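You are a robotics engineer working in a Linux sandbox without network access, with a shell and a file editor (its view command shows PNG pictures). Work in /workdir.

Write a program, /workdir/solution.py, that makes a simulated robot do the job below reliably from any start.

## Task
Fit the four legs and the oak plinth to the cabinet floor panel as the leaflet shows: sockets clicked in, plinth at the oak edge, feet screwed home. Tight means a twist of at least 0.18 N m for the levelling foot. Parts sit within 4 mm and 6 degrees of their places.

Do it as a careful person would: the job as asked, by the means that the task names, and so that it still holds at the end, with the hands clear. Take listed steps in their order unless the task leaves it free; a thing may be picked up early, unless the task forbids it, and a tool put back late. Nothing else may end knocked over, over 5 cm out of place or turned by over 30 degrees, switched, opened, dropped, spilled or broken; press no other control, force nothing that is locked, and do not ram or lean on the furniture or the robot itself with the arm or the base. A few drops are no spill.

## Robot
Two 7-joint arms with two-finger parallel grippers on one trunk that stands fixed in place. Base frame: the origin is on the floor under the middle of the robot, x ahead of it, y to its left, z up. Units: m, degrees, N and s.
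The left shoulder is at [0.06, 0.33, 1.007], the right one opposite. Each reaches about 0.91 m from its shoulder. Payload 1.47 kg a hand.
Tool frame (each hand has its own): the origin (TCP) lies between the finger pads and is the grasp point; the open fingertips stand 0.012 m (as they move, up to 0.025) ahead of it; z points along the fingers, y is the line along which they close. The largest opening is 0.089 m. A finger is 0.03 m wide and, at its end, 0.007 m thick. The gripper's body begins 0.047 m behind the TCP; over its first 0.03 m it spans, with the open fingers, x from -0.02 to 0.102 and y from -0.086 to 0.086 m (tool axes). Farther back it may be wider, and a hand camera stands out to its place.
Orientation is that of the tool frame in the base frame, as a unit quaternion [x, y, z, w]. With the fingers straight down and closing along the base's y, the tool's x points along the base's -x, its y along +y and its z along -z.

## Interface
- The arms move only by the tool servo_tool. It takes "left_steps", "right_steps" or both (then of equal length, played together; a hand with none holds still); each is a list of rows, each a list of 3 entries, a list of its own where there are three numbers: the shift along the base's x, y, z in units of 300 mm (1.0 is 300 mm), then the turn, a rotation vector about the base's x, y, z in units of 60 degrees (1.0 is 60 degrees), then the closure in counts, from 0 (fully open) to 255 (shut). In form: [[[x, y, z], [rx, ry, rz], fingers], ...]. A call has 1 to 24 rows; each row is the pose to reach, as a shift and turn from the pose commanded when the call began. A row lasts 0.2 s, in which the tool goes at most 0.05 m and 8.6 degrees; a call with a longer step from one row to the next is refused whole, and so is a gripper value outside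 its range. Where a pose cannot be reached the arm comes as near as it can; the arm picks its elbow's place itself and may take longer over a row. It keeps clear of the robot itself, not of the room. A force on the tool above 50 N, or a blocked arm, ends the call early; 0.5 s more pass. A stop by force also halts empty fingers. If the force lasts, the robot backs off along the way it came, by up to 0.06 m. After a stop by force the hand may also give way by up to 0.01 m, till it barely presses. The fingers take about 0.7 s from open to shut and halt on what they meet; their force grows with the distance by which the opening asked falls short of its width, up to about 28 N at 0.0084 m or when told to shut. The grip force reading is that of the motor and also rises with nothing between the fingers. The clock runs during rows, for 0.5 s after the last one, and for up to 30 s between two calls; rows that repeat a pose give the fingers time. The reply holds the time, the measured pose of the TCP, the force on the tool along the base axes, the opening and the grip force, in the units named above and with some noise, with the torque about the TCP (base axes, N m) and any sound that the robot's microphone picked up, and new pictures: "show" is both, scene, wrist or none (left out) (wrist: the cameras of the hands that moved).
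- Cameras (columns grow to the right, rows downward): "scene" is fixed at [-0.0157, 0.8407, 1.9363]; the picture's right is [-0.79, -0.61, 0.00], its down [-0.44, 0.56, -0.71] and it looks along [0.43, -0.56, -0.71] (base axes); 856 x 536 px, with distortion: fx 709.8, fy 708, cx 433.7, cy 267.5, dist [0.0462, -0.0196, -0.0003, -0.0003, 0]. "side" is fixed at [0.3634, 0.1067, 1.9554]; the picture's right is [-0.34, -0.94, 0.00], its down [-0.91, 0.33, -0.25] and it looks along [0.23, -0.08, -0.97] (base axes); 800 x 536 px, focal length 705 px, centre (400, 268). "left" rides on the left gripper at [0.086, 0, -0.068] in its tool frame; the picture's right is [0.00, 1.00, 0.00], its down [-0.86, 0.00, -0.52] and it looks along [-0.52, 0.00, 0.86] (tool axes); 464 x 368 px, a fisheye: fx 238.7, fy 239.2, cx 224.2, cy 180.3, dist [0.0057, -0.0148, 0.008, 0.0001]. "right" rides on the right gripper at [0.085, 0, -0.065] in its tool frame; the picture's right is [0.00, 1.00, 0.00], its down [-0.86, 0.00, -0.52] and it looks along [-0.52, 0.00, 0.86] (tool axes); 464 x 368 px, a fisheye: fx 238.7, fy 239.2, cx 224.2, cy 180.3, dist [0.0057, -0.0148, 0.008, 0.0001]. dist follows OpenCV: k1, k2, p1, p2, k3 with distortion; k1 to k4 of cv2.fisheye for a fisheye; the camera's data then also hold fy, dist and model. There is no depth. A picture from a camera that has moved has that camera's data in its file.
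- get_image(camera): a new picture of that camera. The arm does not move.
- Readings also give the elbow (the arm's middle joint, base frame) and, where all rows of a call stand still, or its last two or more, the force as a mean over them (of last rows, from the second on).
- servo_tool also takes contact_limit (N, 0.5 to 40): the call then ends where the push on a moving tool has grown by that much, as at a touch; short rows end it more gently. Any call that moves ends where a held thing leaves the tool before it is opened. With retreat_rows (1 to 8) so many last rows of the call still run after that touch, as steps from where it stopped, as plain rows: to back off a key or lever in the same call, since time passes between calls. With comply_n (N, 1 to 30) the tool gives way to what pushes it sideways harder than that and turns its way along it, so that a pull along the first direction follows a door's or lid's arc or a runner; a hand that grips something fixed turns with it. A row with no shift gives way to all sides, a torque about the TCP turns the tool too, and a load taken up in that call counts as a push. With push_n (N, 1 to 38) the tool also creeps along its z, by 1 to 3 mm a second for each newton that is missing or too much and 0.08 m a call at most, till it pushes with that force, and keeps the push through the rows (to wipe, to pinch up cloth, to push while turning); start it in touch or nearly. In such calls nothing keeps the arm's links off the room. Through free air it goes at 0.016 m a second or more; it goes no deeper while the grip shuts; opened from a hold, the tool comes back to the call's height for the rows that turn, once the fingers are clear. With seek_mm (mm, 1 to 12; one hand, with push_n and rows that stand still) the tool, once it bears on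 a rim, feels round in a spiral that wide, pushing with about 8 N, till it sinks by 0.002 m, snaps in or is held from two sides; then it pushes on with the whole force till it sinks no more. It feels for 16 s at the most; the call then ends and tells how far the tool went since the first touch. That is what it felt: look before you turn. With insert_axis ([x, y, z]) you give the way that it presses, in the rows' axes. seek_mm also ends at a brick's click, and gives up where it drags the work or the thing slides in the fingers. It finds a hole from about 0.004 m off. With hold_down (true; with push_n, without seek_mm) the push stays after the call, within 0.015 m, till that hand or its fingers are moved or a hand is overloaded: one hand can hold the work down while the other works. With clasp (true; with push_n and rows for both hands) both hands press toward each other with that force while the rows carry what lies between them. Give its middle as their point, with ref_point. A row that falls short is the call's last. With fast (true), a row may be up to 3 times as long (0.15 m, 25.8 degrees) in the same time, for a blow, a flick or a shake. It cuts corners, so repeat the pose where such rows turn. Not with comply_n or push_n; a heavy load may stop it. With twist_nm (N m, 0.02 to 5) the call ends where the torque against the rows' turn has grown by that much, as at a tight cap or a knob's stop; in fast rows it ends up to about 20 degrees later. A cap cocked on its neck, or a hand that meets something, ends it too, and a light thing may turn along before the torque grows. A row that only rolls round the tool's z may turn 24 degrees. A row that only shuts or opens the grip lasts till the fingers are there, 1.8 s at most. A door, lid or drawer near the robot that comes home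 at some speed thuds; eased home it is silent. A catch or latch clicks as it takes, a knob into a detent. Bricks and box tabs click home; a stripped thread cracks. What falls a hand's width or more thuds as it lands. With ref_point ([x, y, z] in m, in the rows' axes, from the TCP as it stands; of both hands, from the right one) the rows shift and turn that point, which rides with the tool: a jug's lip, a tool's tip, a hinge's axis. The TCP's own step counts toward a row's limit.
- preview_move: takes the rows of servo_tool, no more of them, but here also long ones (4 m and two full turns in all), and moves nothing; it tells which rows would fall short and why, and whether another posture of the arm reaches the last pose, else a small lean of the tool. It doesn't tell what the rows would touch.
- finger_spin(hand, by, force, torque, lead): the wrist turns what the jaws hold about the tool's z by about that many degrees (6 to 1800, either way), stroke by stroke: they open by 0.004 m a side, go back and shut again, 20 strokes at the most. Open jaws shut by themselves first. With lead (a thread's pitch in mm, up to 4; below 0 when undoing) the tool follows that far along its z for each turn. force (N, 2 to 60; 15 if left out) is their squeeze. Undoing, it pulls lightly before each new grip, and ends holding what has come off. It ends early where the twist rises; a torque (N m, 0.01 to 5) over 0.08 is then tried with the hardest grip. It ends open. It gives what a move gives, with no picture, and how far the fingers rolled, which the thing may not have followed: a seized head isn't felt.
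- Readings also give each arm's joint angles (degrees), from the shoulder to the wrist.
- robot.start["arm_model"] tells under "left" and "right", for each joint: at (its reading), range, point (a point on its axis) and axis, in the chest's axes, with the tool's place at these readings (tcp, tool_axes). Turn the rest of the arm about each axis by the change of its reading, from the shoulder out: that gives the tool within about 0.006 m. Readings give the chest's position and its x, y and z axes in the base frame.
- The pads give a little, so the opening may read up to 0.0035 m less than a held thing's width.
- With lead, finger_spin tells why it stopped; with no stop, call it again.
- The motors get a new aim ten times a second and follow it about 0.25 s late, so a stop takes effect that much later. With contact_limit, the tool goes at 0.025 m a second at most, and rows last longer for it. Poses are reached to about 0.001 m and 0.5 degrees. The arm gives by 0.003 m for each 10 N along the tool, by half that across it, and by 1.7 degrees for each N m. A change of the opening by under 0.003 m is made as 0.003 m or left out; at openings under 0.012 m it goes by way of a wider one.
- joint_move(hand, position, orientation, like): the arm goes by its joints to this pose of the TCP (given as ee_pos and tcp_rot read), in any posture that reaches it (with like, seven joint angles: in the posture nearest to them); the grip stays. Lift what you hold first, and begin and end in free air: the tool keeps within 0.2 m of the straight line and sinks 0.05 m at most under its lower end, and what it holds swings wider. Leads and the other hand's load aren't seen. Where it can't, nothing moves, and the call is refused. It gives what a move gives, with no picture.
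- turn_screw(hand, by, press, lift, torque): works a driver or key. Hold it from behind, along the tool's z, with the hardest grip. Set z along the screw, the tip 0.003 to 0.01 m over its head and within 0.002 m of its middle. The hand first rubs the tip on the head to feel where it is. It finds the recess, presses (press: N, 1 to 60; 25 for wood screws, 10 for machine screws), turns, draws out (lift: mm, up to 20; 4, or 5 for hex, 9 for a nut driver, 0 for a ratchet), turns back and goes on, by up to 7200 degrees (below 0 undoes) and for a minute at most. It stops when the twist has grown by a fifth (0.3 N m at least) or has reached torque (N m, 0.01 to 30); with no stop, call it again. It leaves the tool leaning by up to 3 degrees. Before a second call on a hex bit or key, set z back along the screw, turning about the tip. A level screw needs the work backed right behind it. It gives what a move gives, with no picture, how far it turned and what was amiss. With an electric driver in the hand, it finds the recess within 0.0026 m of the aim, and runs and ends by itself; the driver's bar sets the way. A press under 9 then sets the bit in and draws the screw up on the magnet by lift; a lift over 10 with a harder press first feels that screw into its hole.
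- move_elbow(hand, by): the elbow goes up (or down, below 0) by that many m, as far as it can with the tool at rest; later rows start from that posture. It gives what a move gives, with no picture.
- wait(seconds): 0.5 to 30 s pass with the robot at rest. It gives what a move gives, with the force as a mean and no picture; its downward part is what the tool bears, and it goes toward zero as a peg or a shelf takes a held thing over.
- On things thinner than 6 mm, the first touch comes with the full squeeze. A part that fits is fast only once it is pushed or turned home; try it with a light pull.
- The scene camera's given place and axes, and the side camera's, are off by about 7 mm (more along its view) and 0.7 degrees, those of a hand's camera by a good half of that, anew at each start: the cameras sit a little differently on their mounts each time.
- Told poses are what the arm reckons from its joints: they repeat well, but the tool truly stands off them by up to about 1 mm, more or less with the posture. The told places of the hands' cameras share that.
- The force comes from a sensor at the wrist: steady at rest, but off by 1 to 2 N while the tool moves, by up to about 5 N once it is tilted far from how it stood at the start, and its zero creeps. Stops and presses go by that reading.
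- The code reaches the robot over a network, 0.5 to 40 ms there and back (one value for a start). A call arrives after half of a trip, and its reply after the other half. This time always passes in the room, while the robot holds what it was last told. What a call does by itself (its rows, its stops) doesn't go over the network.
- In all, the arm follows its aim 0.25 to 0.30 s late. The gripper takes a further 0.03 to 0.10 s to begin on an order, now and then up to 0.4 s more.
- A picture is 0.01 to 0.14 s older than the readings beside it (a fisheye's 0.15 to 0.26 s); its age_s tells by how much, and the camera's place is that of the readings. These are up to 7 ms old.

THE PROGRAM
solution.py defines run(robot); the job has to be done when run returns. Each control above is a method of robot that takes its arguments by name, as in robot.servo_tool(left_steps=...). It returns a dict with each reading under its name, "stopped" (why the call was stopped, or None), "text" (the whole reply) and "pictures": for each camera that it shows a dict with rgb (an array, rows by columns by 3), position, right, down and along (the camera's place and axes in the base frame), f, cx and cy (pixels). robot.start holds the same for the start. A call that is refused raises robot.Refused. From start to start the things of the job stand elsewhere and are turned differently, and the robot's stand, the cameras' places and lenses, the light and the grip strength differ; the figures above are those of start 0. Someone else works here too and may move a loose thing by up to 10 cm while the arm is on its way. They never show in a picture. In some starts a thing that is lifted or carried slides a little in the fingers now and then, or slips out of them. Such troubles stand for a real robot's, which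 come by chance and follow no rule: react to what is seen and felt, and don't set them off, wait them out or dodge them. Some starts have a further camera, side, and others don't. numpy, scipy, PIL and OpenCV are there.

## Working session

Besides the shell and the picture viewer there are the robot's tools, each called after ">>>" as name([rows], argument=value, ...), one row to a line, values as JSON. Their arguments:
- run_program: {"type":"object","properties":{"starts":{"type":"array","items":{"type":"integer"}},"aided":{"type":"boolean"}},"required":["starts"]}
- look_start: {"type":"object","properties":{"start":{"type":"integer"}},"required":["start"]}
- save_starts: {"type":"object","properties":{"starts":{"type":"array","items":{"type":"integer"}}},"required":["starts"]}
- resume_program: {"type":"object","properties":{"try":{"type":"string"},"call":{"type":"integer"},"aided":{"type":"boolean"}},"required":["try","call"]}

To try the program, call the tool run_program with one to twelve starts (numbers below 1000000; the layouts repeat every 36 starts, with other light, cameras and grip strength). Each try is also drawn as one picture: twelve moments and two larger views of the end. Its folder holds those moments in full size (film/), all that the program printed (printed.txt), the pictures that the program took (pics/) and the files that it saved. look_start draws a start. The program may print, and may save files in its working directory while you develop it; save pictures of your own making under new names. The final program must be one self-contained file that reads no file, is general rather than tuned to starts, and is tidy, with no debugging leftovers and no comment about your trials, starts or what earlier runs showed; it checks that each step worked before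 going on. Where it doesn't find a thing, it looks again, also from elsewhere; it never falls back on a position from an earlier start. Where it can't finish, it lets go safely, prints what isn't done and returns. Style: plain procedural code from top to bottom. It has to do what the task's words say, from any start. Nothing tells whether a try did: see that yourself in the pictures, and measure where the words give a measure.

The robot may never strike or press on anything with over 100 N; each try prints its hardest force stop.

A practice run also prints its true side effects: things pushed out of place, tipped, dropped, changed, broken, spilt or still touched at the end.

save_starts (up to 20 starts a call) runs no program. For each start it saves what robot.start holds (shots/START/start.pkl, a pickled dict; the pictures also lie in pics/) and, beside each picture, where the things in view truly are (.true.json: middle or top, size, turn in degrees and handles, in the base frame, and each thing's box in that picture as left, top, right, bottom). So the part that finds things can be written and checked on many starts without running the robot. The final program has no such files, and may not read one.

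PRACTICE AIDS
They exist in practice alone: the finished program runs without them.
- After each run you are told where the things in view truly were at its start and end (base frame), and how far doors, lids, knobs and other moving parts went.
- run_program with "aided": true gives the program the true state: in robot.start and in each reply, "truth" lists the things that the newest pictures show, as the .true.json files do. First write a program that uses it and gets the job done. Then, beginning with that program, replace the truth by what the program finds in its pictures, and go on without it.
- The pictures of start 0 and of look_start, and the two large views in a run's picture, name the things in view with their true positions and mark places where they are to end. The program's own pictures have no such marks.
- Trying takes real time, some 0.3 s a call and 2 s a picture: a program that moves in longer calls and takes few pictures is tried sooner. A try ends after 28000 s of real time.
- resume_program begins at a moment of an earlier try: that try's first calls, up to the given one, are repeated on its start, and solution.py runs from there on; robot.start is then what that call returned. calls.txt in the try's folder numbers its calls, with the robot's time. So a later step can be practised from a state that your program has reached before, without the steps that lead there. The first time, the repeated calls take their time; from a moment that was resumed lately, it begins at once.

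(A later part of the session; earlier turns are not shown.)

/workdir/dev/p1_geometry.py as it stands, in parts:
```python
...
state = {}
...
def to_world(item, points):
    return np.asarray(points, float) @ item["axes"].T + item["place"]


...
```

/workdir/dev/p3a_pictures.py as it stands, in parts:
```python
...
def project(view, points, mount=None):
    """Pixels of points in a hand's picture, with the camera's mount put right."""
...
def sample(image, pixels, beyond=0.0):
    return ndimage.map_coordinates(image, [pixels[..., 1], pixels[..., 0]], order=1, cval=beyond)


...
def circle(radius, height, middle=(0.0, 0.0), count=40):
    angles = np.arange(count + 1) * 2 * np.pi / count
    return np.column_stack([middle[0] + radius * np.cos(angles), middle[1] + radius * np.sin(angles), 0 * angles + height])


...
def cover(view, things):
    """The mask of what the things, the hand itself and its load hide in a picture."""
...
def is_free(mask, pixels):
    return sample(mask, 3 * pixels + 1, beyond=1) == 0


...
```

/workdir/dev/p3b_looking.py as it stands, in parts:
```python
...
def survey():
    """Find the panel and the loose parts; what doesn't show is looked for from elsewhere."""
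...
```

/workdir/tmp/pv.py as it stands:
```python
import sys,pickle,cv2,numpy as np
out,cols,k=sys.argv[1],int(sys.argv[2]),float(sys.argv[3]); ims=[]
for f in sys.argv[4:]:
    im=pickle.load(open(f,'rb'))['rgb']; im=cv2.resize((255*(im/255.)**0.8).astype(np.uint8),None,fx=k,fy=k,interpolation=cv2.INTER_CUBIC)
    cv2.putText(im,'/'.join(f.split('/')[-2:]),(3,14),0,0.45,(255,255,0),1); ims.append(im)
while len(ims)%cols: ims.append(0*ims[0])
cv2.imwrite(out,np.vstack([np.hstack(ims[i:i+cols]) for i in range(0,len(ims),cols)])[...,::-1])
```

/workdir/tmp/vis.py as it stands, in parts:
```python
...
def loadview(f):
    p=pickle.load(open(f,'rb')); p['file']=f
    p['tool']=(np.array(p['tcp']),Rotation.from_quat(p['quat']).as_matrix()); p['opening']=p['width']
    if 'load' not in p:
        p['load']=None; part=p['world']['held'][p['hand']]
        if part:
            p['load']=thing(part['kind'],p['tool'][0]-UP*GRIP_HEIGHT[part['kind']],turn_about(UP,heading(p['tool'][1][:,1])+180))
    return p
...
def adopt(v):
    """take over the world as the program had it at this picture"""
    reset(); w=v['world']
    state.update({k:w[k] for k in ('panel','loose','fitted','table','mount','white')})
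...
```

>>> run_program(starts=[1,2,3,4,6,7,45,60,70,80,103,117], aided=true)

```text
start 1: the program ran to its end; ended at 332 s after 256 calls; force stops 0; side effects: pl foot0 on the floor; pl tube2 on the floor; picture: runs/023_start1/film.png
truly, at the start (base frame, m): cabinet floor panel middle [0.663, -0.058, 0.749], turned -88.0 degrees; leg tube middle [0.583, 0.151, 0.787], turned -110.0 degrees; leg tube middle [0.545, 0.224, 0.787], turned -98.0 degrees; leg tube middle [0.587, 0.288, 0.787], turned -75.0 degrees; leg tube middle [0.669, 0.374, 0.787], turned -106.0 degrees; oak plinth middle [0.715, -0.419, 0.788], turned 0.0 degrees; leg socket middle [0.682, 0.283, 0.766], turned -90.0 degrees; levelling foot middle [0.593, -0.287, 0.757], turned -89.0 degrees; leg socket middle [0.682, 0.197, 0.766], turned -90.0 degrees; levelling foot middle [0.672, -0.263, 0.757], turned -116.0 degrees; leg socket middle [0.768, 0.283, 0.766], turned -90.0 degrees; levelling foot middle [0.756, -0.289, 0.757], turned -93.0 degrees; leg socket middle [0.768, 0.197, 0.766], turned -90.0 degrees; levelling foot middle [0.834, -0.293, 0.757], turned -104.0 degrees
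truly, at the end (base frame, m): cabinet floor panel middle [0.663, -0.058, 0.749], turned -88.0 degrees; leg tube middle [0.583, 0.151, 0.787], turned -110.0 degrees; leg tube middle [0.606, 0.247, 0.763], turned 113.0 degrees; leg tube middle [0.288, -0.006, 0.015], turned -83.0 degrees; leg tube middle [0.671, 0.297, 0.773], turned 175.0 degrees; oak plinth middle [0.577, -0.302, 0.778], turned -46.0 degrees; leg socket middle [0.6, 0.035, 0.767], turned -103.0 degrees; levelling foot middle [0.408, -0.791, 0.017], turned 55.0 degrees; leg socket middle [0.683, 0.197, 0.766], turned -94.0 degrees; levelling foot middle [0.679, -0.265, 0.757], turned -125.0 degrees; leg socket middle [0.768, 0.283, 0.766], turned -90.0 degrees; levelling foot middle [0.756, -0.289, 0.757], turned -93.0 degrees; leg socket middle [0.768, 0.197, 0.766], turned -90.0 degrees; levelling foot middle [0.834, -0.293, 0.757], turned -104.0 degrees; leaflet middle [0.99, -0.105, 0.873], turned -92.0 degrees

start 2: the program ran to its end; ended at 329 s after 252 calls; force stops 0; side effects: pl tube0 on the floor; pl tube3 on the floor; picture: runs/023_start2/film.png
truly, at the start (base frame, m): cabinet floor panel middle [0.675, -0.076, 0.749], turned -100.0 degrees; leg tube middle [0.556, 0.133, 0.787], turned -83.0 degrees; leg tube middle [0.602, 0.214, 0.787], turned -78.0 degrees; leg tube middle [0.59, 0.288, 0.787], turned -117.0 degrees; leg tube middle [0.633, 0.351, 0.787], turned -72.0 degrees; oak plinth middle [0.715, -0.419, 0.788], turned 0.0 degrees; leg socket middle [0.682, 0.283, 0.766], turned -90.0 degrees; levelling foot middle [0.584, -0.303, 0.757], turned -83.0 degrees; leg socket middle [0.682, 0.197, 0.766], turned -90.0 degrees; levelling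 foot middle [0.682, -0.295, 0.757], turned -89.0 degrees; leg socket middle [0.768, 0.283, 0.766], turned -90.0 degrees; levelling foot middle [0.758, -0.322, 0.757], turned -83.0 degrees; leg socket middle [0.768, 0.197, 0.766], turned -90.0 degrees; levelling foot middle [0.836, -0.331, 0.757], turned -92.0 degrees
truly, at the end (base frame, m): cabinet floor panel middle [0.675, -0.076, 0.749], turned -100.0 degrees; leg tube middle [0.693, 0.183, 0.015], turned 107.0 degrees; leg tube middle [0.564, 0.259, 0.755], turned 53.0 degrees; leg tube middle [0.59, 0.288, 0.787], turned -117.0 degrees; leg tube middle [0.847, 0.164, 0.015], turned 130.0 degrees; oak plinth middle [0.712, -0.311, 0.761], turned -25.0 degrees; leg socket middle [0.681, 0.361, 0.76], turned -98.0 degrees; levelling foot middle [0.53, -0.328, 0.763], turned -164.0 degrees; leg socket middle [0.633, 0.028, 0.767], turned -108.0 degrees; levelling foot middle [0.702, -0.255, 0.757], turned -89.0 degrees; leg socket middle [0.768, 0.283, 0.766], turned -90.0 degrees; levelling foot middle [0.774, -0.263, 0.763], turned 122.0 degrees; leg socket middle [0.768, 0.197, 0.766], turned -90.0 degrees; levelling foot middle [0.855, -0.331, 0.757], turned -99.0 degrees

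start 3: the program ran to its end; ended at 400 s after 303 calls; force stops 0; side effects: pl tube2 on the floor; picture: runs/023_start3/film.png
truly, at the start (base frame, m): cabinet floor panel middle [0.681, -0.072, 0.749], turned -85.0 degrees; leg tube middle [0.655, 0.129, 0.787], turned -122.0 degrees; leg tube middle [0.598, 0.136, 0.787], turned -111.0 degrees; leg tube middle [0.56, 0.19, 0.787], turned -94.0 degrees; leg tube middle [0.636, 0.403, 0.787], turned -65.0 degrees; oak plinth middle [0.715, -0.419, 0.788], turned 0.0 degrees; leg socket middle [0.682, 0.283, 0.766], turned -90.0 degrees; levelling foot middle [0.575, -0.317, 0.757], turned -90.0 degrees; leg socket middle [0.682, 0.197, 0.766], turned -90.0 degrees; levelling foot middle [0.658, -0.326, 0.757], turned -58.0 degrees; leg socket middle [0.768, 0.283, 0.766], turned -90.0 degrees; levelling foot middle [0.755, -0.322, 0.757], turned -67.0 degrees; leg socket middle [0.768, 0.197, 0.766], turned -90.0 degrees; levelling foot middle [0.876, -0.327, 0.757], turned -102.0 degrees
truly, at the end (base frame, m): cabinet floor panel middle [0.681, -0.072, 0.749], turned -85.0 degrees; leg tube middle [0.655, 0.129, 0.787], turned -122.0 degrees; leg tube middle [0.614, 0.016, 0.805], turned -105.0 degrees; leg tube middle [-0.405, 0.138, 0.015], turned -140.0 degrees; leg tube middle [0.7, 0.412, 0.755], turned -82.0 degrees; oak plinth middle [0.714, -0.419, 0.788], turned 0.0 degrees; leg socket middle [0.752, 0.376, 0.76], turned 9.0 degrees; levelling foot middle [0.575, -0.317, 0.757], turned -90.0 degrees; leg socket middle [0.682, 0.195, 0.766], turned -94.0 degrees; levelling foot middle [0.614, 0.016, 0.862], turned -26.0 degrees; leg socket middle [0.77, 0.282,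 0.766], turned -85.0 degrees; levelling foot middle [0.752, -0.324, 0.757], turned -71.0 degrees; leg socket middle [0.768, 0.197, 0.766], turned -90.0 degrees; levelling foot middle [0.876, -0.327, 0.757], turned -102.0 degrees; leaflet middle [0.985, -0.024, 0.873], turned -73.0 degrees

start 4: the program ran to its end; ended at 354 s after 275 calls; force stops 0; side effects: none; picture: runs/023_start4/film.png
truly, at the start (base frame, m): cabinet floor panel middle [0.688, -0.077, 0.749], turned -101.0 degrees; leg tube middle [0.581, 0.141, 0.787], turned -109.0 degrees; leg tube middle [0.593, 0.228, 0.787], turned -112.0 degrees; leg tube middle [0.584, 0.293, 0.787], turned -70.0 degrees; leg tube middle [0.686, 0.378, 0.787], turned -82.0 degrees; oak plinth middle [0.715, -0.419, 0.788], turned 0.0 degrees; leg socket middle [0.682, 0.283, 0.766], turned -90.0 degrees; levelling foot middle [0.573, -0.336, 0.757], turned -108.0 degrees; leg socket middle [0.682, 0.197, 0.766], turned -90.0 degrees; levelling foot middle [0.658, -0.312, 0.757], turned -84.0 degrees; leg socket middle [0.768, 0.283, 0.766], turned -90.0 degrees; levelling foot middle [0.747, -0.31, 0.757], turned -82.0 degrees; leg socket middle [0.768, 0.197, 0.766], turned -90.0 degrees; levelling foot middle [0.845, -0.333, 0.757], turned -65.0 degrees
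truly, at the end (base frame, m): cabinet floor panel middle [0.688, -0.077, 0.749], turned -101.0 degrees; leg tube middle [0.648, 0.027, 0.811], turned -115.0 degrees; leg tube middle [0.572, 0.194, 0.755], turned -127.0 degrees; leg tube middle [0.584, 0.293, 0.787], turned -70.0 degrees; leg tube middle [0.675, 0.098, 0.755], turned -99.0 degrees; oak plinth middle [0.712, -0.405, 0.767], turned 0.0 degrees; leg socket middle [0.681, 0.283, 0.766], turned -105.0 degrees; levelling foot middle [0.573, -0.336, 0.757], turned -108.0 degrees; leg socket middle [0.648, 0.028, 0.766], turned -106.0 degrees; levelling foot middle [0.658, -0.312, 0.757], turned -84.0 degrees; leg socket middle [0.768, 0.283, 0.766], turned -90.0 degrees; levelling foot middle [0.747, -0.31, 0.757], turned -82.0 degrees; leg socket middle [0.769, 0.198, 0.766], turned -89.0 degrees; levelling foot middle [0.845, -0.333, 0.757], turned -65.0 degrees

start 6: the program ran to its end; ended at 376 s after 277 calls; force stops 0; side effects: none; picture: runs/023_start6/film.png
truly, at the start (base frame, m): cabinet floor panel middle [0.706, -0.088, 0.749], turned -80.0 degrees; leg tube middle [0.572, 0.164, 0.787], turned -114.0 degrees; leg tube middle [0.602, 0.227, 0.787], turned -73.0 degrees; leg tube middle [0.587, 0.287, 0.787], turned -115.0 degrees; leg tube middle [0.716, 0.393, 0.787], turned -90.0 degrees; oak plinth middle [0.715, -0.419, 0.788], turned 0.0 degrees; leg socket middle [0.682, 0.283, 0.766], turned -90.0 degrees; levelling foot middle [0.56, -0.301, 0.757], turned -89.0 degrees; leg socket middle [0.682, 0.197, 0.766], turned -90.0 degrees; levelling foot middle [0.646, -0.318, 0.757], turned -55.0 degrees; leg socket middle [0.768, 0.283, 0.766],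 turned -90.0 degrees; levelling foot middle [0.728, -0.307, 0.757], turned -87.0 degrees; leg socket middle [0.768, 0.197, 0.766], turned -90.0 degrees; levelling foot middle [0.823, -0.329, 0.757], turned -89.0 degrees
truly, at the end (base frame, m): cabinet floor panel middle [0.706, -0.088, 0.749], turned -80.0 degrees; leg tube middle [0.572, 0.164, 0.787], turned -113.0 degrees; leg tube middle [0.603, 0.163, 0.755], turned 15.0 degrees; leg tube middle [0.626, 0.244, 0.755], turned -169.0 degrees; leg tube middle [0.704, 0.144, 0.755], turned 96.0 degrees; oak plinth middle [0.704, -0.405, 0.806], turned 5.0 degrees; leg socket middle [0.607, 0.019, 0.778], turned -15.0 degrees; levelling foot middle [0.092, -0.15, 0.063], turned 113.0 degrees; leg socket middle [0.631, 0.1, 0.765], turned -164.0 degrees; levelling foot middle [0.685, -0.327, 0.757], turned 81.0 degrees; leg socket middle [0.768, 0.283, 0.766], turned -90.0 degrees; levelling foot middle [0.728, -0.307, 0.757], turned -87.0 degrees; leg socket middle [0.768, 0.197, 0.766], turned -90.0 degrees; levelling foot middle [0.823, -0.329, 0.757], turned -89.0 degrees

start 7: the program ran to its end; ended at 381 s after 297 calls; force stops 0; side effects: pl foot0 on the floor; picture: runs/023_start7/film.png
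truly, at the start (base frame, m): cabinet floor panel middle [0.721, -0.073, 0.749], turned -74.0 degrees; leg tube middle [0.582, 0.143, 0.787], turned -112.0 degrees; leg tube middle [0.555, 0.212, 0.787], turned -117.0 degrees; leg tube middle [0.6, 0.299, 0.787], turned -82.0 degrees; leg tube middle [0.707, 0.382, 0.787], turned -117.0 degrees; oak plinth middle [0.715, -0.419, 0.788], turned 0.0 degrees; leg socket middle [0.682, 0.283, 0.766], turned -90.0 degrees; levelling foot middle [0.583, -0.31, 0.757], turned -116.0 degrees; leg socket middle [0.682, 0.197, 0.766], turned -90.0 degrees; levelling foot middle [0.67, -0.295, 0.757], turned -93.0 degrees; leg socket middle [0.768, 0.283, 0.766], turned -90.0 degrees; levelling foot middle [0.755, -0.328, 0.757], turned -111.0 degrees; leg socket middle [0.768, 0.197, 0.766], turned -90.0 degrees; levelling foot middle [0.837, -0.326, 0.757], turned -86.0 degrees
truly, at the end (base frame, m): cabinet floor panel middle [0.721, -0.073, 0.749], turned -74.0 degrees; leg tube middle [0.64, 0.002, 0.805], turned -124.0 degrees; leg tube middle [0.555, 0.212, 0.787], turned -117.0 degrees; leg tube middle [0.572, 0.337, 0.755], turned -145.0 degrees; leg tube middle [0.675, 0.088, 0.755], turned 111.0 degrees; oak plinth middle [0.698, -0.197, 0.774], turned -35.0 degrees; leg socket middle [0.684, 0.202, 0.803], turned -133.0 degrees; levelling foot middle [0.465, -0.476, 0.017], turned -67.0 degrees; leg socket middle [0.682, 0.196, 0.766], turned -90.0 degrees; levelling foot middle [0.671, -0.292, 0.757], turned -92.0 degrees; leg socket middle [0.768, 0.284, 0.766], turned -90.0 degrees; levelling foot middle [0.758, -0.335, 0.763], turned -103.0 degrees; leg socket middle [0.93, 0.228, 0.76], turned -72.0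 degrees; levelling foot middle [0.837, -0.326, 0.757], turned -86.0 degrees

start 45: the program ran to its end; ended at 382 s after 290 calls; force stops 0; side effects: pl tube1 on the floor; picture: runs/023_start45/film.png
truly, at the start (base frame, m): cabinet floor panel middle [0.698, -0.082, 0.749], turned -78.0 degrees; leg tube middle [0.57, 0.129, 0.787], turned -87.0 degrees; leg tube middle [0.588, 0.178, 0.787], turned -86.0 degrees; leg tube middle [0.578, 0.284, 0.787], turned -76.0 degrees; leg tube middle [0.645, 0.373, 0.787], turned -80.0 degrees; oak plinth middle [0.715, -0.419, 0.788], turned 0.0 degrees; leg socket middle [0.682, 0.283, 0.766], turned -90.0 degrees; levelling foot middle [0.582, -0.312, 0.757], turned -82.0 degrees; leg socket middle [0.682, 0.197, 0.766], turned -90.0 degrees; levelling foot middle [0.659, -0.33, 0.757], turned -90.0 degrees; leg socket middle [0.768, 0.283, 0.766], turned -90.0 degrees; levelling foot middle [0.755, -0.337, 0.757], turned -82.0 degrees; leg socket middle [0.768, 0.197, 0.766], turned -90.0 degrees; levelling foot middle [0.833, -0.322, 0.757], turned -84.0 degrees
truly, at the end (base frame, m): cabinet floor panel middle [0.698, -0.082, 0.749], turned -78.0 degrees; leg tube middle [0.659, -0.183, 0.805], turned -105.0 degrees; leg tube middle [1.196, 0.733, 0.015], turned -59.0 degrees; leg tube middle [0.536, 0.161, 0.755], turned -124.0 degrees; leg tube middle [0.643, 0.378, 0.787], turned -74.0 degrees; oak plinth middle [0.716, -0.439, 0.808], turned 0.0 degrees; leg socket middle [0.555, 0.498, 0.765], turned 127.0 degrees; levelling foot middle [0.582, -0.312, 0.757], turned -82.0 degrees; leg socket middle [0.683, 0.198, 0.766], turned -93.0 degrees; levelling foot middle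 [0.603, 0.123, 0.763], turned 29.0 degrees; leg socket middle [0.77, 0.282, 0.766], turned -89.0 degrees; levelling foot middle [0.591, -0.055, 0.781], turned -173.0 degrees; leg socket middle [0.768, 0.197, 0.766], turned -90.0 degrees; levelling foot middle [0.833, -0.322, 0.757], turned -84.0 degrees; leaflet middle [1.003, -0.144, 0.873], turned -83.0 degrees

start 60: the program ran to its end; ended at 377 s after 287 calls; force stops 0; side effects: pl foot0 on the floor; pl tube2 on the floor; picture: runs/023_start60/film.png
truly, at the start (base frame, m): cabinet floor panel middle [0.695, -0.063, 0.749], turned -87.0 degrees; leg tube middle [0.606, 0.143, 0.787], turned -67.0 degrees; leg tube middle [0.58, 0.222, 0.787], turned -80.0 degrees; leg tube middle [0.567, 0.285, 0.787], turned -108.0 degrees; leg tube middle [0.585, 0.347, 0.787], turned -61.0 degrees; oak plinth middle [0.715, -0.419, 0.788], turned 0.0 degrees; leg socket middle [0.682, 0.283, 0.766], turned -90.0 degrees; levelling foot middle [0.589, -0.291, 0.757], turned -97.0 degrees; leg socket middle [0.682, 0.197, 0.766], turned -90.0 degrees; levelling foot middle [0.669, -0.266, 0.757], turned -103.0 degrees; leg socket middle [0.768, 0.283, 0.766], turned -90.0 degrees; levelling foot middle [0.751, -0.319, 0.757], turned -86.0 degrees; leg socket middle [0.768, 0.197, 0.766], turned -90.0 degrees; levelling foot middle [0.844, -0.332, 0.757], turned -77.0 degrees
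truly, at the end (base frame, m): cabinet floor panel middle [0.695, -0.063, 0.749], turned -87.0 degrees; leg tube middle [0.55, 0.158, 0.755], turned -132.0 degrees; leg tube middle [0.574, 0.221, 0.787], turned -78.0 degrees; leg tube middle [0.553, 0.449, 0.015], turned 116.0 degrees; leg tube middle [0.634, 0.031, 0.839], turned -112.0 degrees; oak plinth middle [0.631, -0.33, 0.779], turned -46.0 degrees; leg socket middle [0.634, 0.031, 0.794], turned -119.0 degrees; levelling foot middle [0.408, -0.639, 0.017], turned -7.0 degrees; leg socket middle [0.631, 0.029, 0.766], turned -107.0 degrees; levelling foot middle [0.679, -0.261, 0.763], turned -78.0 degrees; leg socket middle [0.768, 0.283, 0.766], turned -90.0 degrees; levelling foot middle [0.77, -0.321, 0.763], turned -97.0 degrees; leg socket middle [0.768, 0.197, 0.766], turned -90.0 degrees; levelling foot middle [0.743, -0.095, 0.775], turned -100.0 degrees

start 70: the program ran to its end; ended at 384 s after 291 calls; force stops 0; side effects: pl foot1 on the floor; picture: runs/023_start70/film.png
truly, at the start (base frame, m): cabinet floor panel middle [0.709, -0.075, 0.749], turned -91.0 degrees; leg tube middle [0.614, 0.112, 0.787], turned -107.0 degrees; leg tube middle [0.59, 0.178, 0.787], turned -113.0 degrees; leg tube middle [0.56, 0.303, 0.787], turned -90.0 degrees; leg tube middle [0.653, 0.365, 0.787], turned -87.0 degrees; oak plinth middle [0.715, -0.419, 0.788], turned 0.0 degrees; leg socket middle [0.682, 0.283, 0.766], turned -90.0 degrees; levelling foot middle [0.578, -0.305, 0.757], turned -64.0 degrees; leg socket middle [0.682, 0.197, 0.766], turned -90.0 degrees; levelling foot middle [0.677, -0.271, 0.757], turned -92.0 degrees; leg socket middle [0.768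, 0.283, 0.766], turned -90.0 degrees; levelling foot middle [0.753, -0.325, 0.757], turned -82.0 degrees; leg socket middle [0.768, 0.197, 0.766], turned -90.0 degrees; levelling foot middle [0.834, -0.292, 0.757], turned -84.0 degrees
truly, at the end (base frame, m): cabinet floor panel middle [0.709, -0.075, 0.749], turned -91.0 degrees; leg tube middle [0.54, 0.058, 0.755], turned -94.0 degrees; leg tube middle [0.634, 0.153, 0.755], turned -137.0 degrees; leg tube middle [0.716, 0.123, 0.755], turned 54.0 degrees; leg tube middle [0.595, -0.084, 0.773], turned -16.0 degrees; oak plinth middle [0.756, -0.478, 0.77], turned 40.0 degrees; leg socket middle [0.682, 0.285, 0.766], turned -83.0 degrees; levelling foot middle [0.691, -0.075, 0.775], turned 3.0 degrees; leg socket middle [0.65, 0.02, 0.767], turned -108.0 degrees; levelling foot middle [0.272, -0.033, 0.017], turned -42.0 degrees; leg socket middle [0.768, 0.283, 0.766], turned -90.0 degrees; levelling foot middle [0.753, -0.325, 0.757], turned -82.0 degrees; leg socket middle [0.768, 0.197, 0.766], turned -90.0 degrees; levelling foot middle [0.834, -0.292, 0.757], turned -84.0 degrees; leaflet middle [1.006, -0.134, 0.873], turned -85.0 degrees

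start 80: the program ran to its end; ended at 404 s after 299 calls; force stops 0; side effects: none; picture: runs/023_start80/film.png
truly, at the start (base frame, m): cabinet floor panel middle [0.72, -0.092, 0.749], turned -86.0 degrees; leg tube middle [0.686, 0.106, 0.787], turned -56.0 degrees; leg tube middle [0.595, 0.221, 0.787], turned -112.0 degrees; leg tube middle [0.559, 0.275, 0.787], turned -98.0 degrees; leg tube middle [0.663, 0.406, 0.787], turned -63.0 degrees; oak plinth middle [0.715, -0.419, 0.788], turned 0.0 degrees; leg socket middle [0.682, 0.283, 0.766], turned -90.0 degrees; levelling foot middle [0.582, -0.305, 0.757], turned -95.0 degrees; leg socket middle [0.682, 0.197, 0.766], turned -90.0 degrees; levelling foot middle [0.674, -0.314, 0.757], turned -75.0 degrees; leg socket middle [0.768, 0.283, 0.766], turned -90.0 degrees; levelling foot middle [0.752, -0.3, 0.757], turned -90.0 degrees; leg socket middle [0.768, 0.197, 0.766], turned -90.0 degrees; levelling foot middle [0.849, -0.304, 0.757], turned -57.0 degrees
truly, at the end (base frame, m): cabinet floor panel middle [0.72, -0.092, 0.749], turned -86.0 degrees; leg tube middle [0.686, 0.106, 0.787], turned -56.0 degrees; leg tube middle [0.176, -0.104, 0.061], turned -168.0 degrees; leg tube middle [0.643, 0.111, 0.755], turned -155.0 degrees; leg tube middle [0.685, 0.217, 0.773], turned -145.0 degrees; oak plinth middle [0.666, -0.392, 0.787], turned -16.0 degrees; leg socket middle [0.654, -0.001, 0.767], turned -124.0 degrees; levelling foot middle [0.594, -0.309, 0.763], turned -152.0 degrees; leg socket middle [0.656, -0.008, 0.795], turned -95.0 degrees; levelling foot middle [0.656, -0.32, 0.763], turned -34.0 degrees; leg socket middle [0.768, 0.283, 0.766],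 turned -90.0 degrees; levelling foot middle [0.807, -0.263, 0.757], turned 49.0 degrees; leg socket middle [0.768, 0.197, 0.766], turned -90.0 degrees; levelling foot middle [0.855, -0.306, 0.757], turned -66.0 degrees

start 103: the program ran to its end; ended at 328 s after 257 calls; force stops 1, the hardest at 50 N; side effects: pl tube0 on the floor; pl foot0 on the floor; pl tube3 on the floor; picture: runs/023_start103/film.png
truly, at the start (base frame, m): cabinet floor panel middle [0.713, -0.055, 0.749], turned -84.0 degrees; leg tube middle [0.596, 0.167, 0.787], turned -92.0 degrees; leg tube middle [0.578, 0.23, 0.787], turned -89.0 degrees; leg tube middle [0.581, 0.291, 0.787], turned -82.0 degrees; leg tube middle [0.642, 0.389, 0.787], turned -74.0 degrees; oak plinth middle [0.715, -0.419, 0.788], turned 0.0 degrees; leg socket middle [0.682, 0.283, 0.766], turned -90.0 degrees; levelling foot middle [0.558, -0.311, 0.757], turned -90.0 degrees; leg socket middle [0.682, 0.197, 0.766], turned -90.0 degrees; levelling foot middle [0.661, -0.279, 0.757], turned -87.0 degrees; leg socket middle [0.768, 0.283, 0.766], turned -90.0 degrees; levelling foot middle [0.761, -0.306, 0.757], turned -79.0 degrees; leg socket middle [0.768, 0.197, 0.766], turned -90.0 degrees; levelling foot middle [0.899, -0.287, 0.757], turned -50.0 degrees
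truly, at the end (base frame, m): cabinet floor panel middle [0.713, -0.055, 0.749], turned -84.0 degrees; leg tube middle [-0.596, 0.518, 0.015], turned 76.0 degrees; leg tube middle [0.605, 0.261, 0.755], turned -28.0 degrees; leg tube middle [0.582, 0.292, 0.787], turned -86.0 degrees; leg tube middle [0.61, 0.857, 0.015], turned 83.0 degrees; oak plinth middle [0.689, -0.329, 0.761], turned -16.0 degrees; leg socket middle [0.61, 0.109, 0.765], turned 110.0 degrees; levelling foot middle [0.27, -0.416, 0.017], turned -74.0 degrees; leg socket middle [0.67, 0.123, 0.76], turned -42.0 degrees; levelling foot middle [0.658, -0.255, 0.766], turned -96.0 degrees; leg socket middle [0.768, 0.283, 0.766], turned -90.0 degrees; levelling foot middle [0.756, -0.297, 0.757], turned -73.0 degrees; leg socket middle [0.768, 0.197, 0.766], turned -90.0 degrees; levelling foot middle [0.899, -0.287, 0.757], turned -50.0 degrees; leaflet middle [0.97, -0.012, 0.873], turned -92.0 degrees

start 117: the program ran to its end; ended at 327 s after 254 calls; force stops 0; side effects: pl foot0 on the floor; pl tube2 on the floor; picture: runs/023_start117/film.png
truly, at the start (base frame, m): cabinet floor panel middle [0.698, -0.082, 0.749], turned -78.0 degrees; leg tube middle [0.57, 0.129, 0.787], turned -87.0 degrees; leg tube middle [0.588, 0.178, 0.787], turned -86.0 degrees; leg tube middle [0.578, 0.284, 0.787], turned -76.0 degrees; leg tube middle [0.645, 0.373, 0.787], turned -80.0 degrees; oak plinth middle [0.715, -0.419, 0.788], turned 0.0 degrees; leg socket middle [0.682, 0.283, 0.766], turned -90.0 degrees; levelling foot middle [0.582, -0.312, 0.757], turned -82.0 degrees; leg socket middle [0.682, 0.197, 0.766], turned -90.0 degrees; levelling foot middle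 [0.659, -0.33, 0.757], turned -90.0 degrees; leg socket middle [0.768, 0.283, 0.766], turned -90.0 degrees; levelling foot middle [0.755, -0.337, 0.757], turned -82.0 degrees; leg socket middle [0.768, 0.197, 0.766], turned -90.0 degrees; levelling foot middle [0.833, -0.322, 0.757], turned -84.0 degrees
truly, at the end (base frame, m): cabinet floor panel middle [0.698, -0.082, 0.749], turned -78.0 degrees; leg tube middle [0.57, 0.13, 0.787], turned -87.0 degrees; leg tube middle [0.588, 0.178, 0.787], turned -86.0 degrees; leg tube middle [0.414, 0.219, 0.015], turned -170.0 degrees; leg tube middle [0.862, 0.018, 0.755], turned -174.0 degrees; oak plinth middle [0.711, -0.405, 0.767], turned 0.0 degrees; leg socket middle [0.619, -0.002, 0.767], turned -125.0 degrees; levelling foot middle [0.522, -0.079, 0.017], turned -13.0 degrees; leg socket middle [0.681, 0.198, 0.766], turned -96.0 degrees; levelling foot middle [0.659, -0.33, 0.757], turned -90.0 degrees; leg socket middle [0.768, 0.283, 0.766], turned -90.0 degrees; levelling foot middle [0.755, -0.337, 0.757], turned -82.0 degrees; leg socket middle [0.768, 0.197, 0.766], turned -90.0 degrees; levelling foot middle [0.833, -0.322, 0.757], turned -84.0 degrees; leaflet middle [1.003, -0.144, 0.873], turned -83.0 degrees
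```

```bash
cd /workdir; grep -h PREVIEW -A12 runs/023_start1/log.txt | head -30 | cut -c1-900; for d in runs/023_*; do echo == $d; grep -E "^(LET FALL|FELL)" $d/log.txt | python3 -c "
import sys,re
for l in sys.stdin:
    if l.startswith('LET'): v=[float(x) for x in re.findall(r'-?\d+\.\d*',l)]; s='%-6s at %.2f %.2f %.2f'%(l.split()[2],*v[:3])
    else: print(s,'->',l.split(']',1)[1].strip())
"; done
```

```text
PREVIEW {'stopped': None, 'text': 'right hand would fall short: row 3 (row 3: the arm is stretched; short by 0.321 m and 0.0 degrees; no clear posture reaches the last pose from here)', 'right hand would fall short': 'row 3 (row 3: the arm is stretched; short by 0.321 m and 0.0 degrees; no clear posture reaches the last pose from here)'}
PREVIEW every row is in reach
PLAN plinth 0 right [ 0.7147 -0.4455  0.7973  0.0608  0.      0.    ] [  0.5622  -0.0615   0.8073 -88.1994   0.       0.    ] 12
  #36 t=67.5 L n=14 [0.5800 0.4296 1.0071 10.8 -0.1 -0.2] F [0.2, -0.3, -0.2] Tz 0.0 w 0.0888 g 0.1    q 35 16 -52 97 13 73 -9
  #37 t=69.6 R n=7 [0.7143 -0.4454 0.8876 0.0 -0.1 -0.1] F [-0.3, -0.2, -0.1] Tz 0.01 w 0.0361 g 0.2    q 13 50 -40 66 31 74 -24
  #38 t=70.3 R n=1 [0.7151 -0.4454 0.8634 -0.0 0.0 -0.1] F [-0.1, -0.4, 1.0] Tz 0.01 w 0.0361 g 0.1    q 13 51 -39 67 31 71 -25
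  #40 picture 11 right part
SEEN part plinth [ 0.714  -0.4458  0.7473] 89.6 157 0.94 err [-1.   1.2 -0.7] -0.4
  #41 t=74.7 R n=7 [0.7141 -0.4459 0.7970 0.0 0.1 0.3] F [-0.3, 0.2, 1.0] Tz 0.0 w 0.0361 g 0.0 cont=5.0   q 12 55 -36 71 33 64 -26
  #43 picture 12 right part
SEEN part plinth [ 0.7143 -0.4464  0.7473] 90.2 51 0.82 err [-0.7  0.6 -0.7] 0.2
  #44 t=77.0 R n=1 [0.7142 -0.4455 0.7973 -0.5 0.2 0.3] F [-0.4, 1.2, 1.5] Tz 0.04 w 0.0161 g 28.0    q 12 55 -36 71 33 64 -26
  #45 t=78.6 R n=5 [0.7133 -0.4467 0.8866 -0.3 -0.1 -0.2] F [-0.1, -0.3, -2.7] Tz 0.01 w 0.0161 g 28.0    q 13 50 -40 66 30 74 -24
  #46 t=81.1 R n=9 [0.6311 -0.2359 0.9602 -48.4 -0.2 -0.2] F [-0.2, 0.3, 0.1] Tz 0.01 w 0.0276 g 0.0   ['heard: thud'] q 51 32 -54 89 26 73 41
== runs/023_start1
plinth at 0.63 -0.24 0.96 -> [([0.577, -0.302, 0.778], -46.0, 89)]
socket at 0.60 0.03 0.91 -> [([0.6, 0.035, 0.767], -103.0, 0)]
socket at 0.68 0.20 0.96 -> []
tube   at 0.60 0.03 0.96 -> [([0.288, -0.006, 0.015], -83.0, 90)]
tube   at 0.54 0.22 0.96 -> [([0.606, 0.247, 0.763], 113.0, 80)]
tube   at 0.66 0.33 0.96 -> [([0.671, 0.297, 0.773], 175.0, 90)]
tube   at 0.66 0.33 0.96 -> []
tube   at 0.66 0.33 0.96 -> []
== runs/023_start103
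plinth at 0.67 -0.27 0.96 -> [([0.694, -0.309, 0.78], -28.0, 0)]
socket at 0.66 0.12 0.96 -> [([0.606, 0.115, 0.765], 103.0, 104)]
socket at 0.65 0.07 0.96 -> [([0.67, 0.123, 0.76], -42.0, 30)]
tube   at 0.64 0.34 0.96 -> [([0.61, 0.857, 0.015], 83.0, 90)]
tube   at 0.58 0.29 0.96 -> []
tube   at 0.58 0.23 0.96 -> [([-0.596, 0.518, 0.015], 76.0, 90), ([0.605, 0.261, 0.755], -28.0, 90)]
tube   at 0.58 0.23 0.96 -> [([0.552, -0.326, 0.757], -98.0, 0)]
tube   at 0.58 0.23 0.96 -> [([0.27, -0.416, 0.017], -74.0, 0), ([0.658, -0.255, 0.766], -96.0, 90), ([0.756, -0.297, 0.757], -73.0, 0)]
== runs/023_start117
plinth at 0.70 -0.41 0.96 -> [([0.711, -0.405, 0.767], 0.0, 53)]
socket at 0.62 -0.00 0.87 -> [([0.619, -0.002, 0.767], -124.0, 0)]
socket at 0.67 0.16 0.96 -> []
socket at 0.67 0.16 0.96 -> []
tube   at 0.62 0.04 0.96 -> [([0.659, 0.022, 0.773], -163.0, 90)]
tube   at 0.61 0.08 0.96 -> [([0.414, 0.219, 0.015], -170.0, 90), ([0.862, 0.018, 0.755], -174.0, 90)]
foot   at 0.62 -0.00 0.91 -> [([0.522, -0.079, 0.017], -13.0, 180)]
foot   at 0.62 -0.00 0.91 -> []
== runs/023_start2
plinth at 0.66 -0.30 0.96 -> [([0.719, -0.282, 0.771], -34.0, 22)]
socket at 0.67 0.20 0.96 -> [([0.681, 0.361, 0.76], -98.0, 30)]
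socket at 0.63 0.03 0.87 -> [([0.633, 0.028, 0.767], -108.0, 0)]
tube   at 0.63 0.15 0.96 -> [([0.693, 0.183, 0.015], 107.0, 90), ([0.564, 0.259, 0.755], 53.0, 90), ([0.847, 0.164, 0.015], 130.0, 90)]
tube   at 0.63 0.15 0.96 -> []
tube   at 0.63 0.15 0.96 -> []
tube   at 0.63 0.15 0.96 -> [([0.53, -0.328, 0.763], -164.0, 67)]
tube   at 0.63 0.15 0.96 -> [([0.774, -0.263, 0.763], 122.0, 67)]
== runs/023_start3
plinth at 0.72 -0.45 0.89 -> []
socket at 0.68 0.28 0.96 -> [([0.752, 0.376, 0.76], 9.0, 0)]
socket at 0.68 0.20 0.96 -> []
tube   at 0.60 0.05 0.96 -> [([-0.405, 0.138, 0.015], -140.0, 90)]
tube   at 0.63 0.36 0.96 -> [([0.7, 0.412, 0.755], -82.0, 90)]
tube   at 0.61 0.02 0.87 -> [([0.615, 0.016, 0.805], -105.0, 0)]
foot   at 0.61 0.02 0.93 -> [([0.614, 0.016, 0.862], -26.0, 0)]
foot   at 0.74 -0.32 0.92 -> [([0.752, -0.324, 0.757], -71.0, 0)]
== runs/023_start4
plinth at 0.71 -0.45 0.89 -> [([0.713, -0.405, 0.767], 0.0, 53)]
socket at 0.68 0.28 0.96 -> []
socket at 0.65 0.03 0.92 -> [([0.648, 0.028, 0.766], -107.0, 0)]
tube   at 0.66 0.16 0.96 -> [([0.665, 0.204, 0.805], -94.0, 0)]
tube   at 0.62 0.15 0.96 -> [([0.572, 0.194, 0.755], -127.0, 90), ([0.675, 0.098, 0.755], -99.0, 90)]
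tube   at 0.65 0.03 0.87 -> [([0.648, 0.027, 0.811], -115.0, 0)]
tube   at 0.65 0.03 0.87 -> []
tube   at 0.65 0.03 0.87 -> []
== runs/023_start45
plinth at 0.71 -0.44 0.89 -> [([0.716, -0.439, 0.808], 0.0, 29)]
socket at 0.67 0.24 0.96 -> [([0.555, 0.498, 0.765], 127.0, 104)]
socket at 0.68 0.20 0.93 -> []
tube   at 0.66 -0.19 0.96 -> [([0.659, -0.183, 0.805], -105.0, 0)]
tube   at 0.61 0.04 0.96 -> [([0.558, 0.157, 0.755], -119.0, 90)]
tube   at 0.59 0.15 0.96 -> [([1.196, 0.733, 0.015], -59.0, 90)]
foot   at 0.62 -0.00 0.93 -> [([0.595, 0.009, 0.781], -66.0, 67)]
foot   at 0.62 -0.00 0.96 -> [([0.603, 0.123, 0.763], 29.0, 67), ([0.591, -0.055, 0.781], -173.0, 67)]
== runs/023_start6
plinth at 0.70 -0.42 0.96 -> [([0.704, -0.405, 0.806], 5.0, 0)]
socket at 0.63 -0.01 0.96 -> [([0.61, -0.031, 0.778], -123.0, 30)]
socket at 0.63 -0.01 0.96 -> [([0.638, 0.095, 0.765], 161.0, 104)]
tube   at 0.59 0.29 0.96 -> [([0.603, 0.163, 0.755], 15.0, 90), ([0.626, 0.244, 0.755], -169.0, 90)]
tube   at 0.63 -0.00 0.96 -> [([0.704, 0.144, 0.755], 96.0, 90)]
foot   at 0.63 -0.01 0.96 -> [([0.092, -0.15, 0.063], 113.0, 180)]
foot   at 0.64 -0.19 0.96 -> [([0.685, -0.327, 0.757], 81.0, 180)]
== runs/023_start60
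plinth at 0.65 -0.24 0.96 -> [([0.631, -0.33, 0.779], -46.0, 89)]
socket at 0.63 0.03 0.89 -> [([0.632, 0.03, 0.766], -107.0, 0)]
socket at 0.63 0.03 0.92 -> [([0.633, 0.03, 0.794], -119.0, 0)]
tube   at 0.63 0.03 0.92 -> [([0.634, 0.031, 0.839], -112.0, 0)]
tube   at 0.63 0.03 0.96 -> [([0.55, 0.158, 0.755], -132.0, 90), ([0.574, 0.221, 0.787], -78.0, 0), ([0.549, 0.447, 0.02], 103.0, 99)]
tube   at 0.63 0.03 0.96 -> []
tube   at 0.63 0.03 0.96 -> []
foot   at 0.62 -0.07 0.96 -> [([0.743, -0.095, 0.775], -100.0, 180)]
== runs/023_start7
plinth at 0.65 -0.21 0.96 -> [([0.685, -0.207, 0.787], -38.0, 32)]
socket at 0.66 0.16 0.96 -> [([0.681, 0.203, 0.803], -129.0, 29)]
socket at 0.77 0.20 0.87 -> [([0.93, 0.228, 0.76], -72.0, 30)]
tube   at 0.60 0.26 0.96 -> [([0.572, 0.337, 0.755], -145.0, 90)]
tube   at 0.66 0.13 0.96 -> [([0.675, 0.088, 0.755], 111.0, 90)]
tube   at 0.64 0.00 0.90 -> [([0.64, 0.002, 0.805], -124.0, 0)]
foot   at 0.59 -0.27 0.96 -> [([0.465, -0.476, 0.017], -67.0, 180)]
foot   at 0.59 -0.27 0.96 -> [([0.758, -0.335, 0.763], -103.0, 67)]
== runs/023_start70
plinth at 0.70 -0.38 0.96 -> [([0.756, -0.478, 0.77], 40.0, 61)]
socket at 0.67 0.20 0.96 -> []
socket at 0.65 0.02 0.87 -> [([0.65, 0.02, 0.767], -108.0, 0)]
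tube   at 0.65 0.02 0.96 -> [([0.595, -0.084, 0.773], -16.0, 90)]
tube   at 0.64 0.06 0.96 -> [([0.54, 0.058, 0.755], -94.0, 90), ([0.715, 0.124, 0.755], 55.0, 90)]
tube   at 0.59 0.18 0.96 -> [([0.634, 0.153, 0.755], -137.0, 90)]
foot   at 0.65 -0.17 0.96 -> [([0.691, -0.075, 0.775], 3.0, 180)]
foot   at 0.66 -0.22 0.96 -> [([0.272, -0.033, 0.017], -42.0, 180)]
== runs/023_start80
plinth at 0.67 -0.29 0.96 -> [([0.666, -0.392, 0.787], -16.0, 71)]
socket at 0.65 -0.00 0.91 -> [([0.653, -0.001, 0.767], -123.0, 0)]
socket at 0.65 0.00 0.92 -> [([0.651, -0.009, 0.795], -94.0, 0)]
tube   at 0.65 -0.00 0.90 -> [([0.176, -0.104, 0.061], -168.0, 90)]
tube   at 0.66 0.20 0.96 -> [([0.685, 0.217, 0.773], -145.0, 90)]
tube   at 0.61 0.12 0.96 -> [([0.643, 0.111, 0.755], -155.0, 90)]
foot   at 0.74 -0.30 0.96 -> [([0.807, -0.263, 0.757], 49.0, 180), ([0.855, -0.306, 0.757], -66.0, 0)]
foot   at 0.74 -0.30 0.96 -> []
```

```bash
cd /workdir && f=""; for s in 1 2 4 6 7 45 60 70 80 103 117; do f="$f $(ls runs/023_start$s/v_*round.pkl | sed -n 2p)"; done; python3 tmp/pv.py tmp/a.png 4 0.95 $f
```

```text
(no output)
```

View /workdir/tmp/a.png

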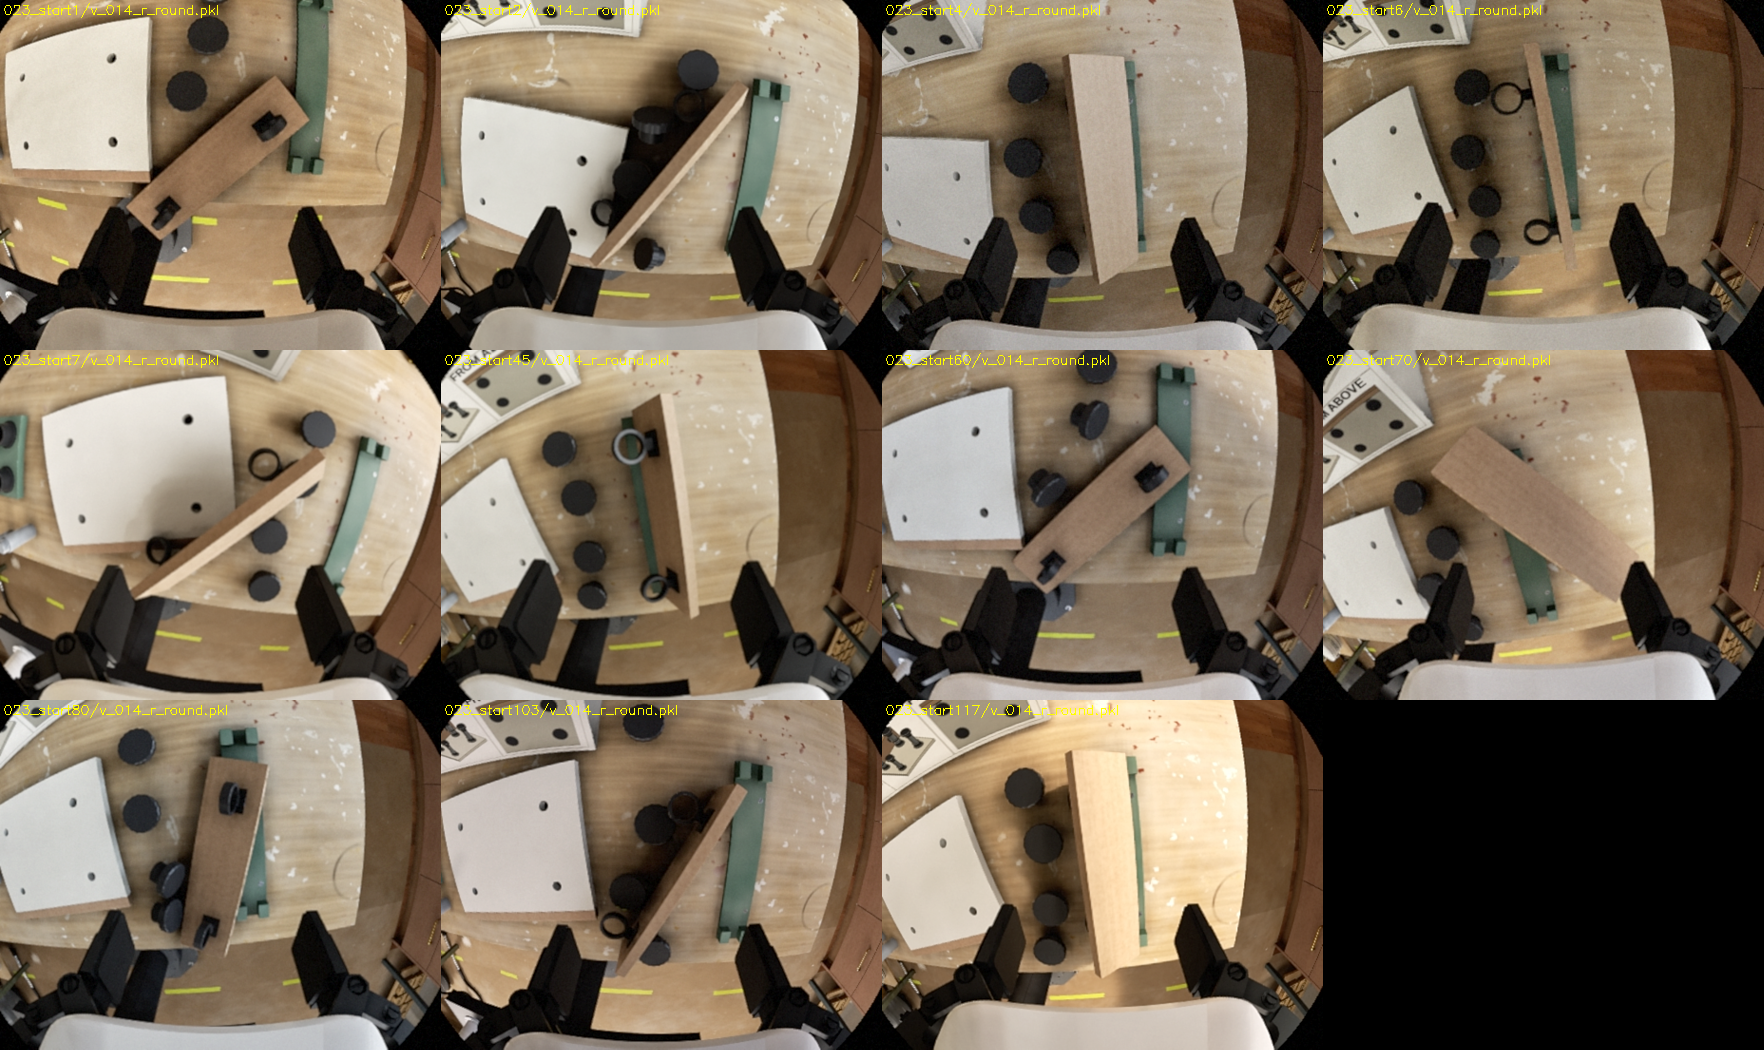

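```bash
cd /workdir && cat > tmp/o1.py <<'E'
exec(open('/workdir/tmp/vis.py').read())
ims=[]
for s in (1,2,4,6,7,45,60,70,80,103,117,3):
    f=sorted(glob.glob('runs/023_start%d/v_*round.pkl'%s))[1] if s!=3 else sorted(glob.glob('runs/023_start3/v_*survey.pkl'))[2]
    v=loadview(f)
    if s!=3: adopt(v)
    else: adopt(loadview(sorted(glob.glob('runs/023_start3/v_*round.pkl'))[1]))
    b=v['rgb']/state['white'][v['hand']]
    r,g,bl=np.moveaxis(ndimage.gaussian_filter(b,(1.0,1.0,0)),2,0); t=r+g+bl+40
    x=(r-g-0.6*(g-bl))/t
    pts=to_world(state['panel'],circle(0.23,-0.018,count=200)); pts=pts[pts[:,0]>0.55]
    px=project(v,pts); ok=is_free(cover(v,[]),px)
    m=np.median(sample(x,px)[ok]); print(s,m, np.median(sample((r-g)/t,px)[ok]),np.median(sample((g-bl)/t,px)[ok]))
    ims.append(cv2.applyColorMap(np.clip(128+(x-m)*2500,0,255).astype(np.uint8),cv2.COLORMAP_JET))
cv2.imwrite('tmp/a.png',np.vstack([np.hstack(ims[i:i+4]) for i in (0,4,8)]))
E
python3 tmp/o1.py
```

```text
1 0.02238951814153397 0.07402500313982467 0.0769465244988574
2 0.013142900593591886 0.05524692370807035 0.07383554841658672
4 0.010278460848226234 0.04871117279400722 0.07125403104294603
6 0.01653103165460519 0.06694845864004277 0.08556564078329262
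7 0.006427351916490755 0.049707792787124894 0.07537943380834153
45 0.010256747483275118 0.05106421842014325 0.06803109106017399
60 0.021407421129684856 0.06392787633848507 0.0696699106218152
70 0.01606206311100129 0.025900836752030826 0.028875535760530785
80 0.005652626696105089 0.04348395119910314 0.056702764245598086
103 0.009413832941743359 0.02975510069817918 0.03222462291932539
117 0.01677132832806664 0.0658099660071274 0.08124048163943898
3 0.01332294137095027 0.05006005228777993 0.05932398302573777
```

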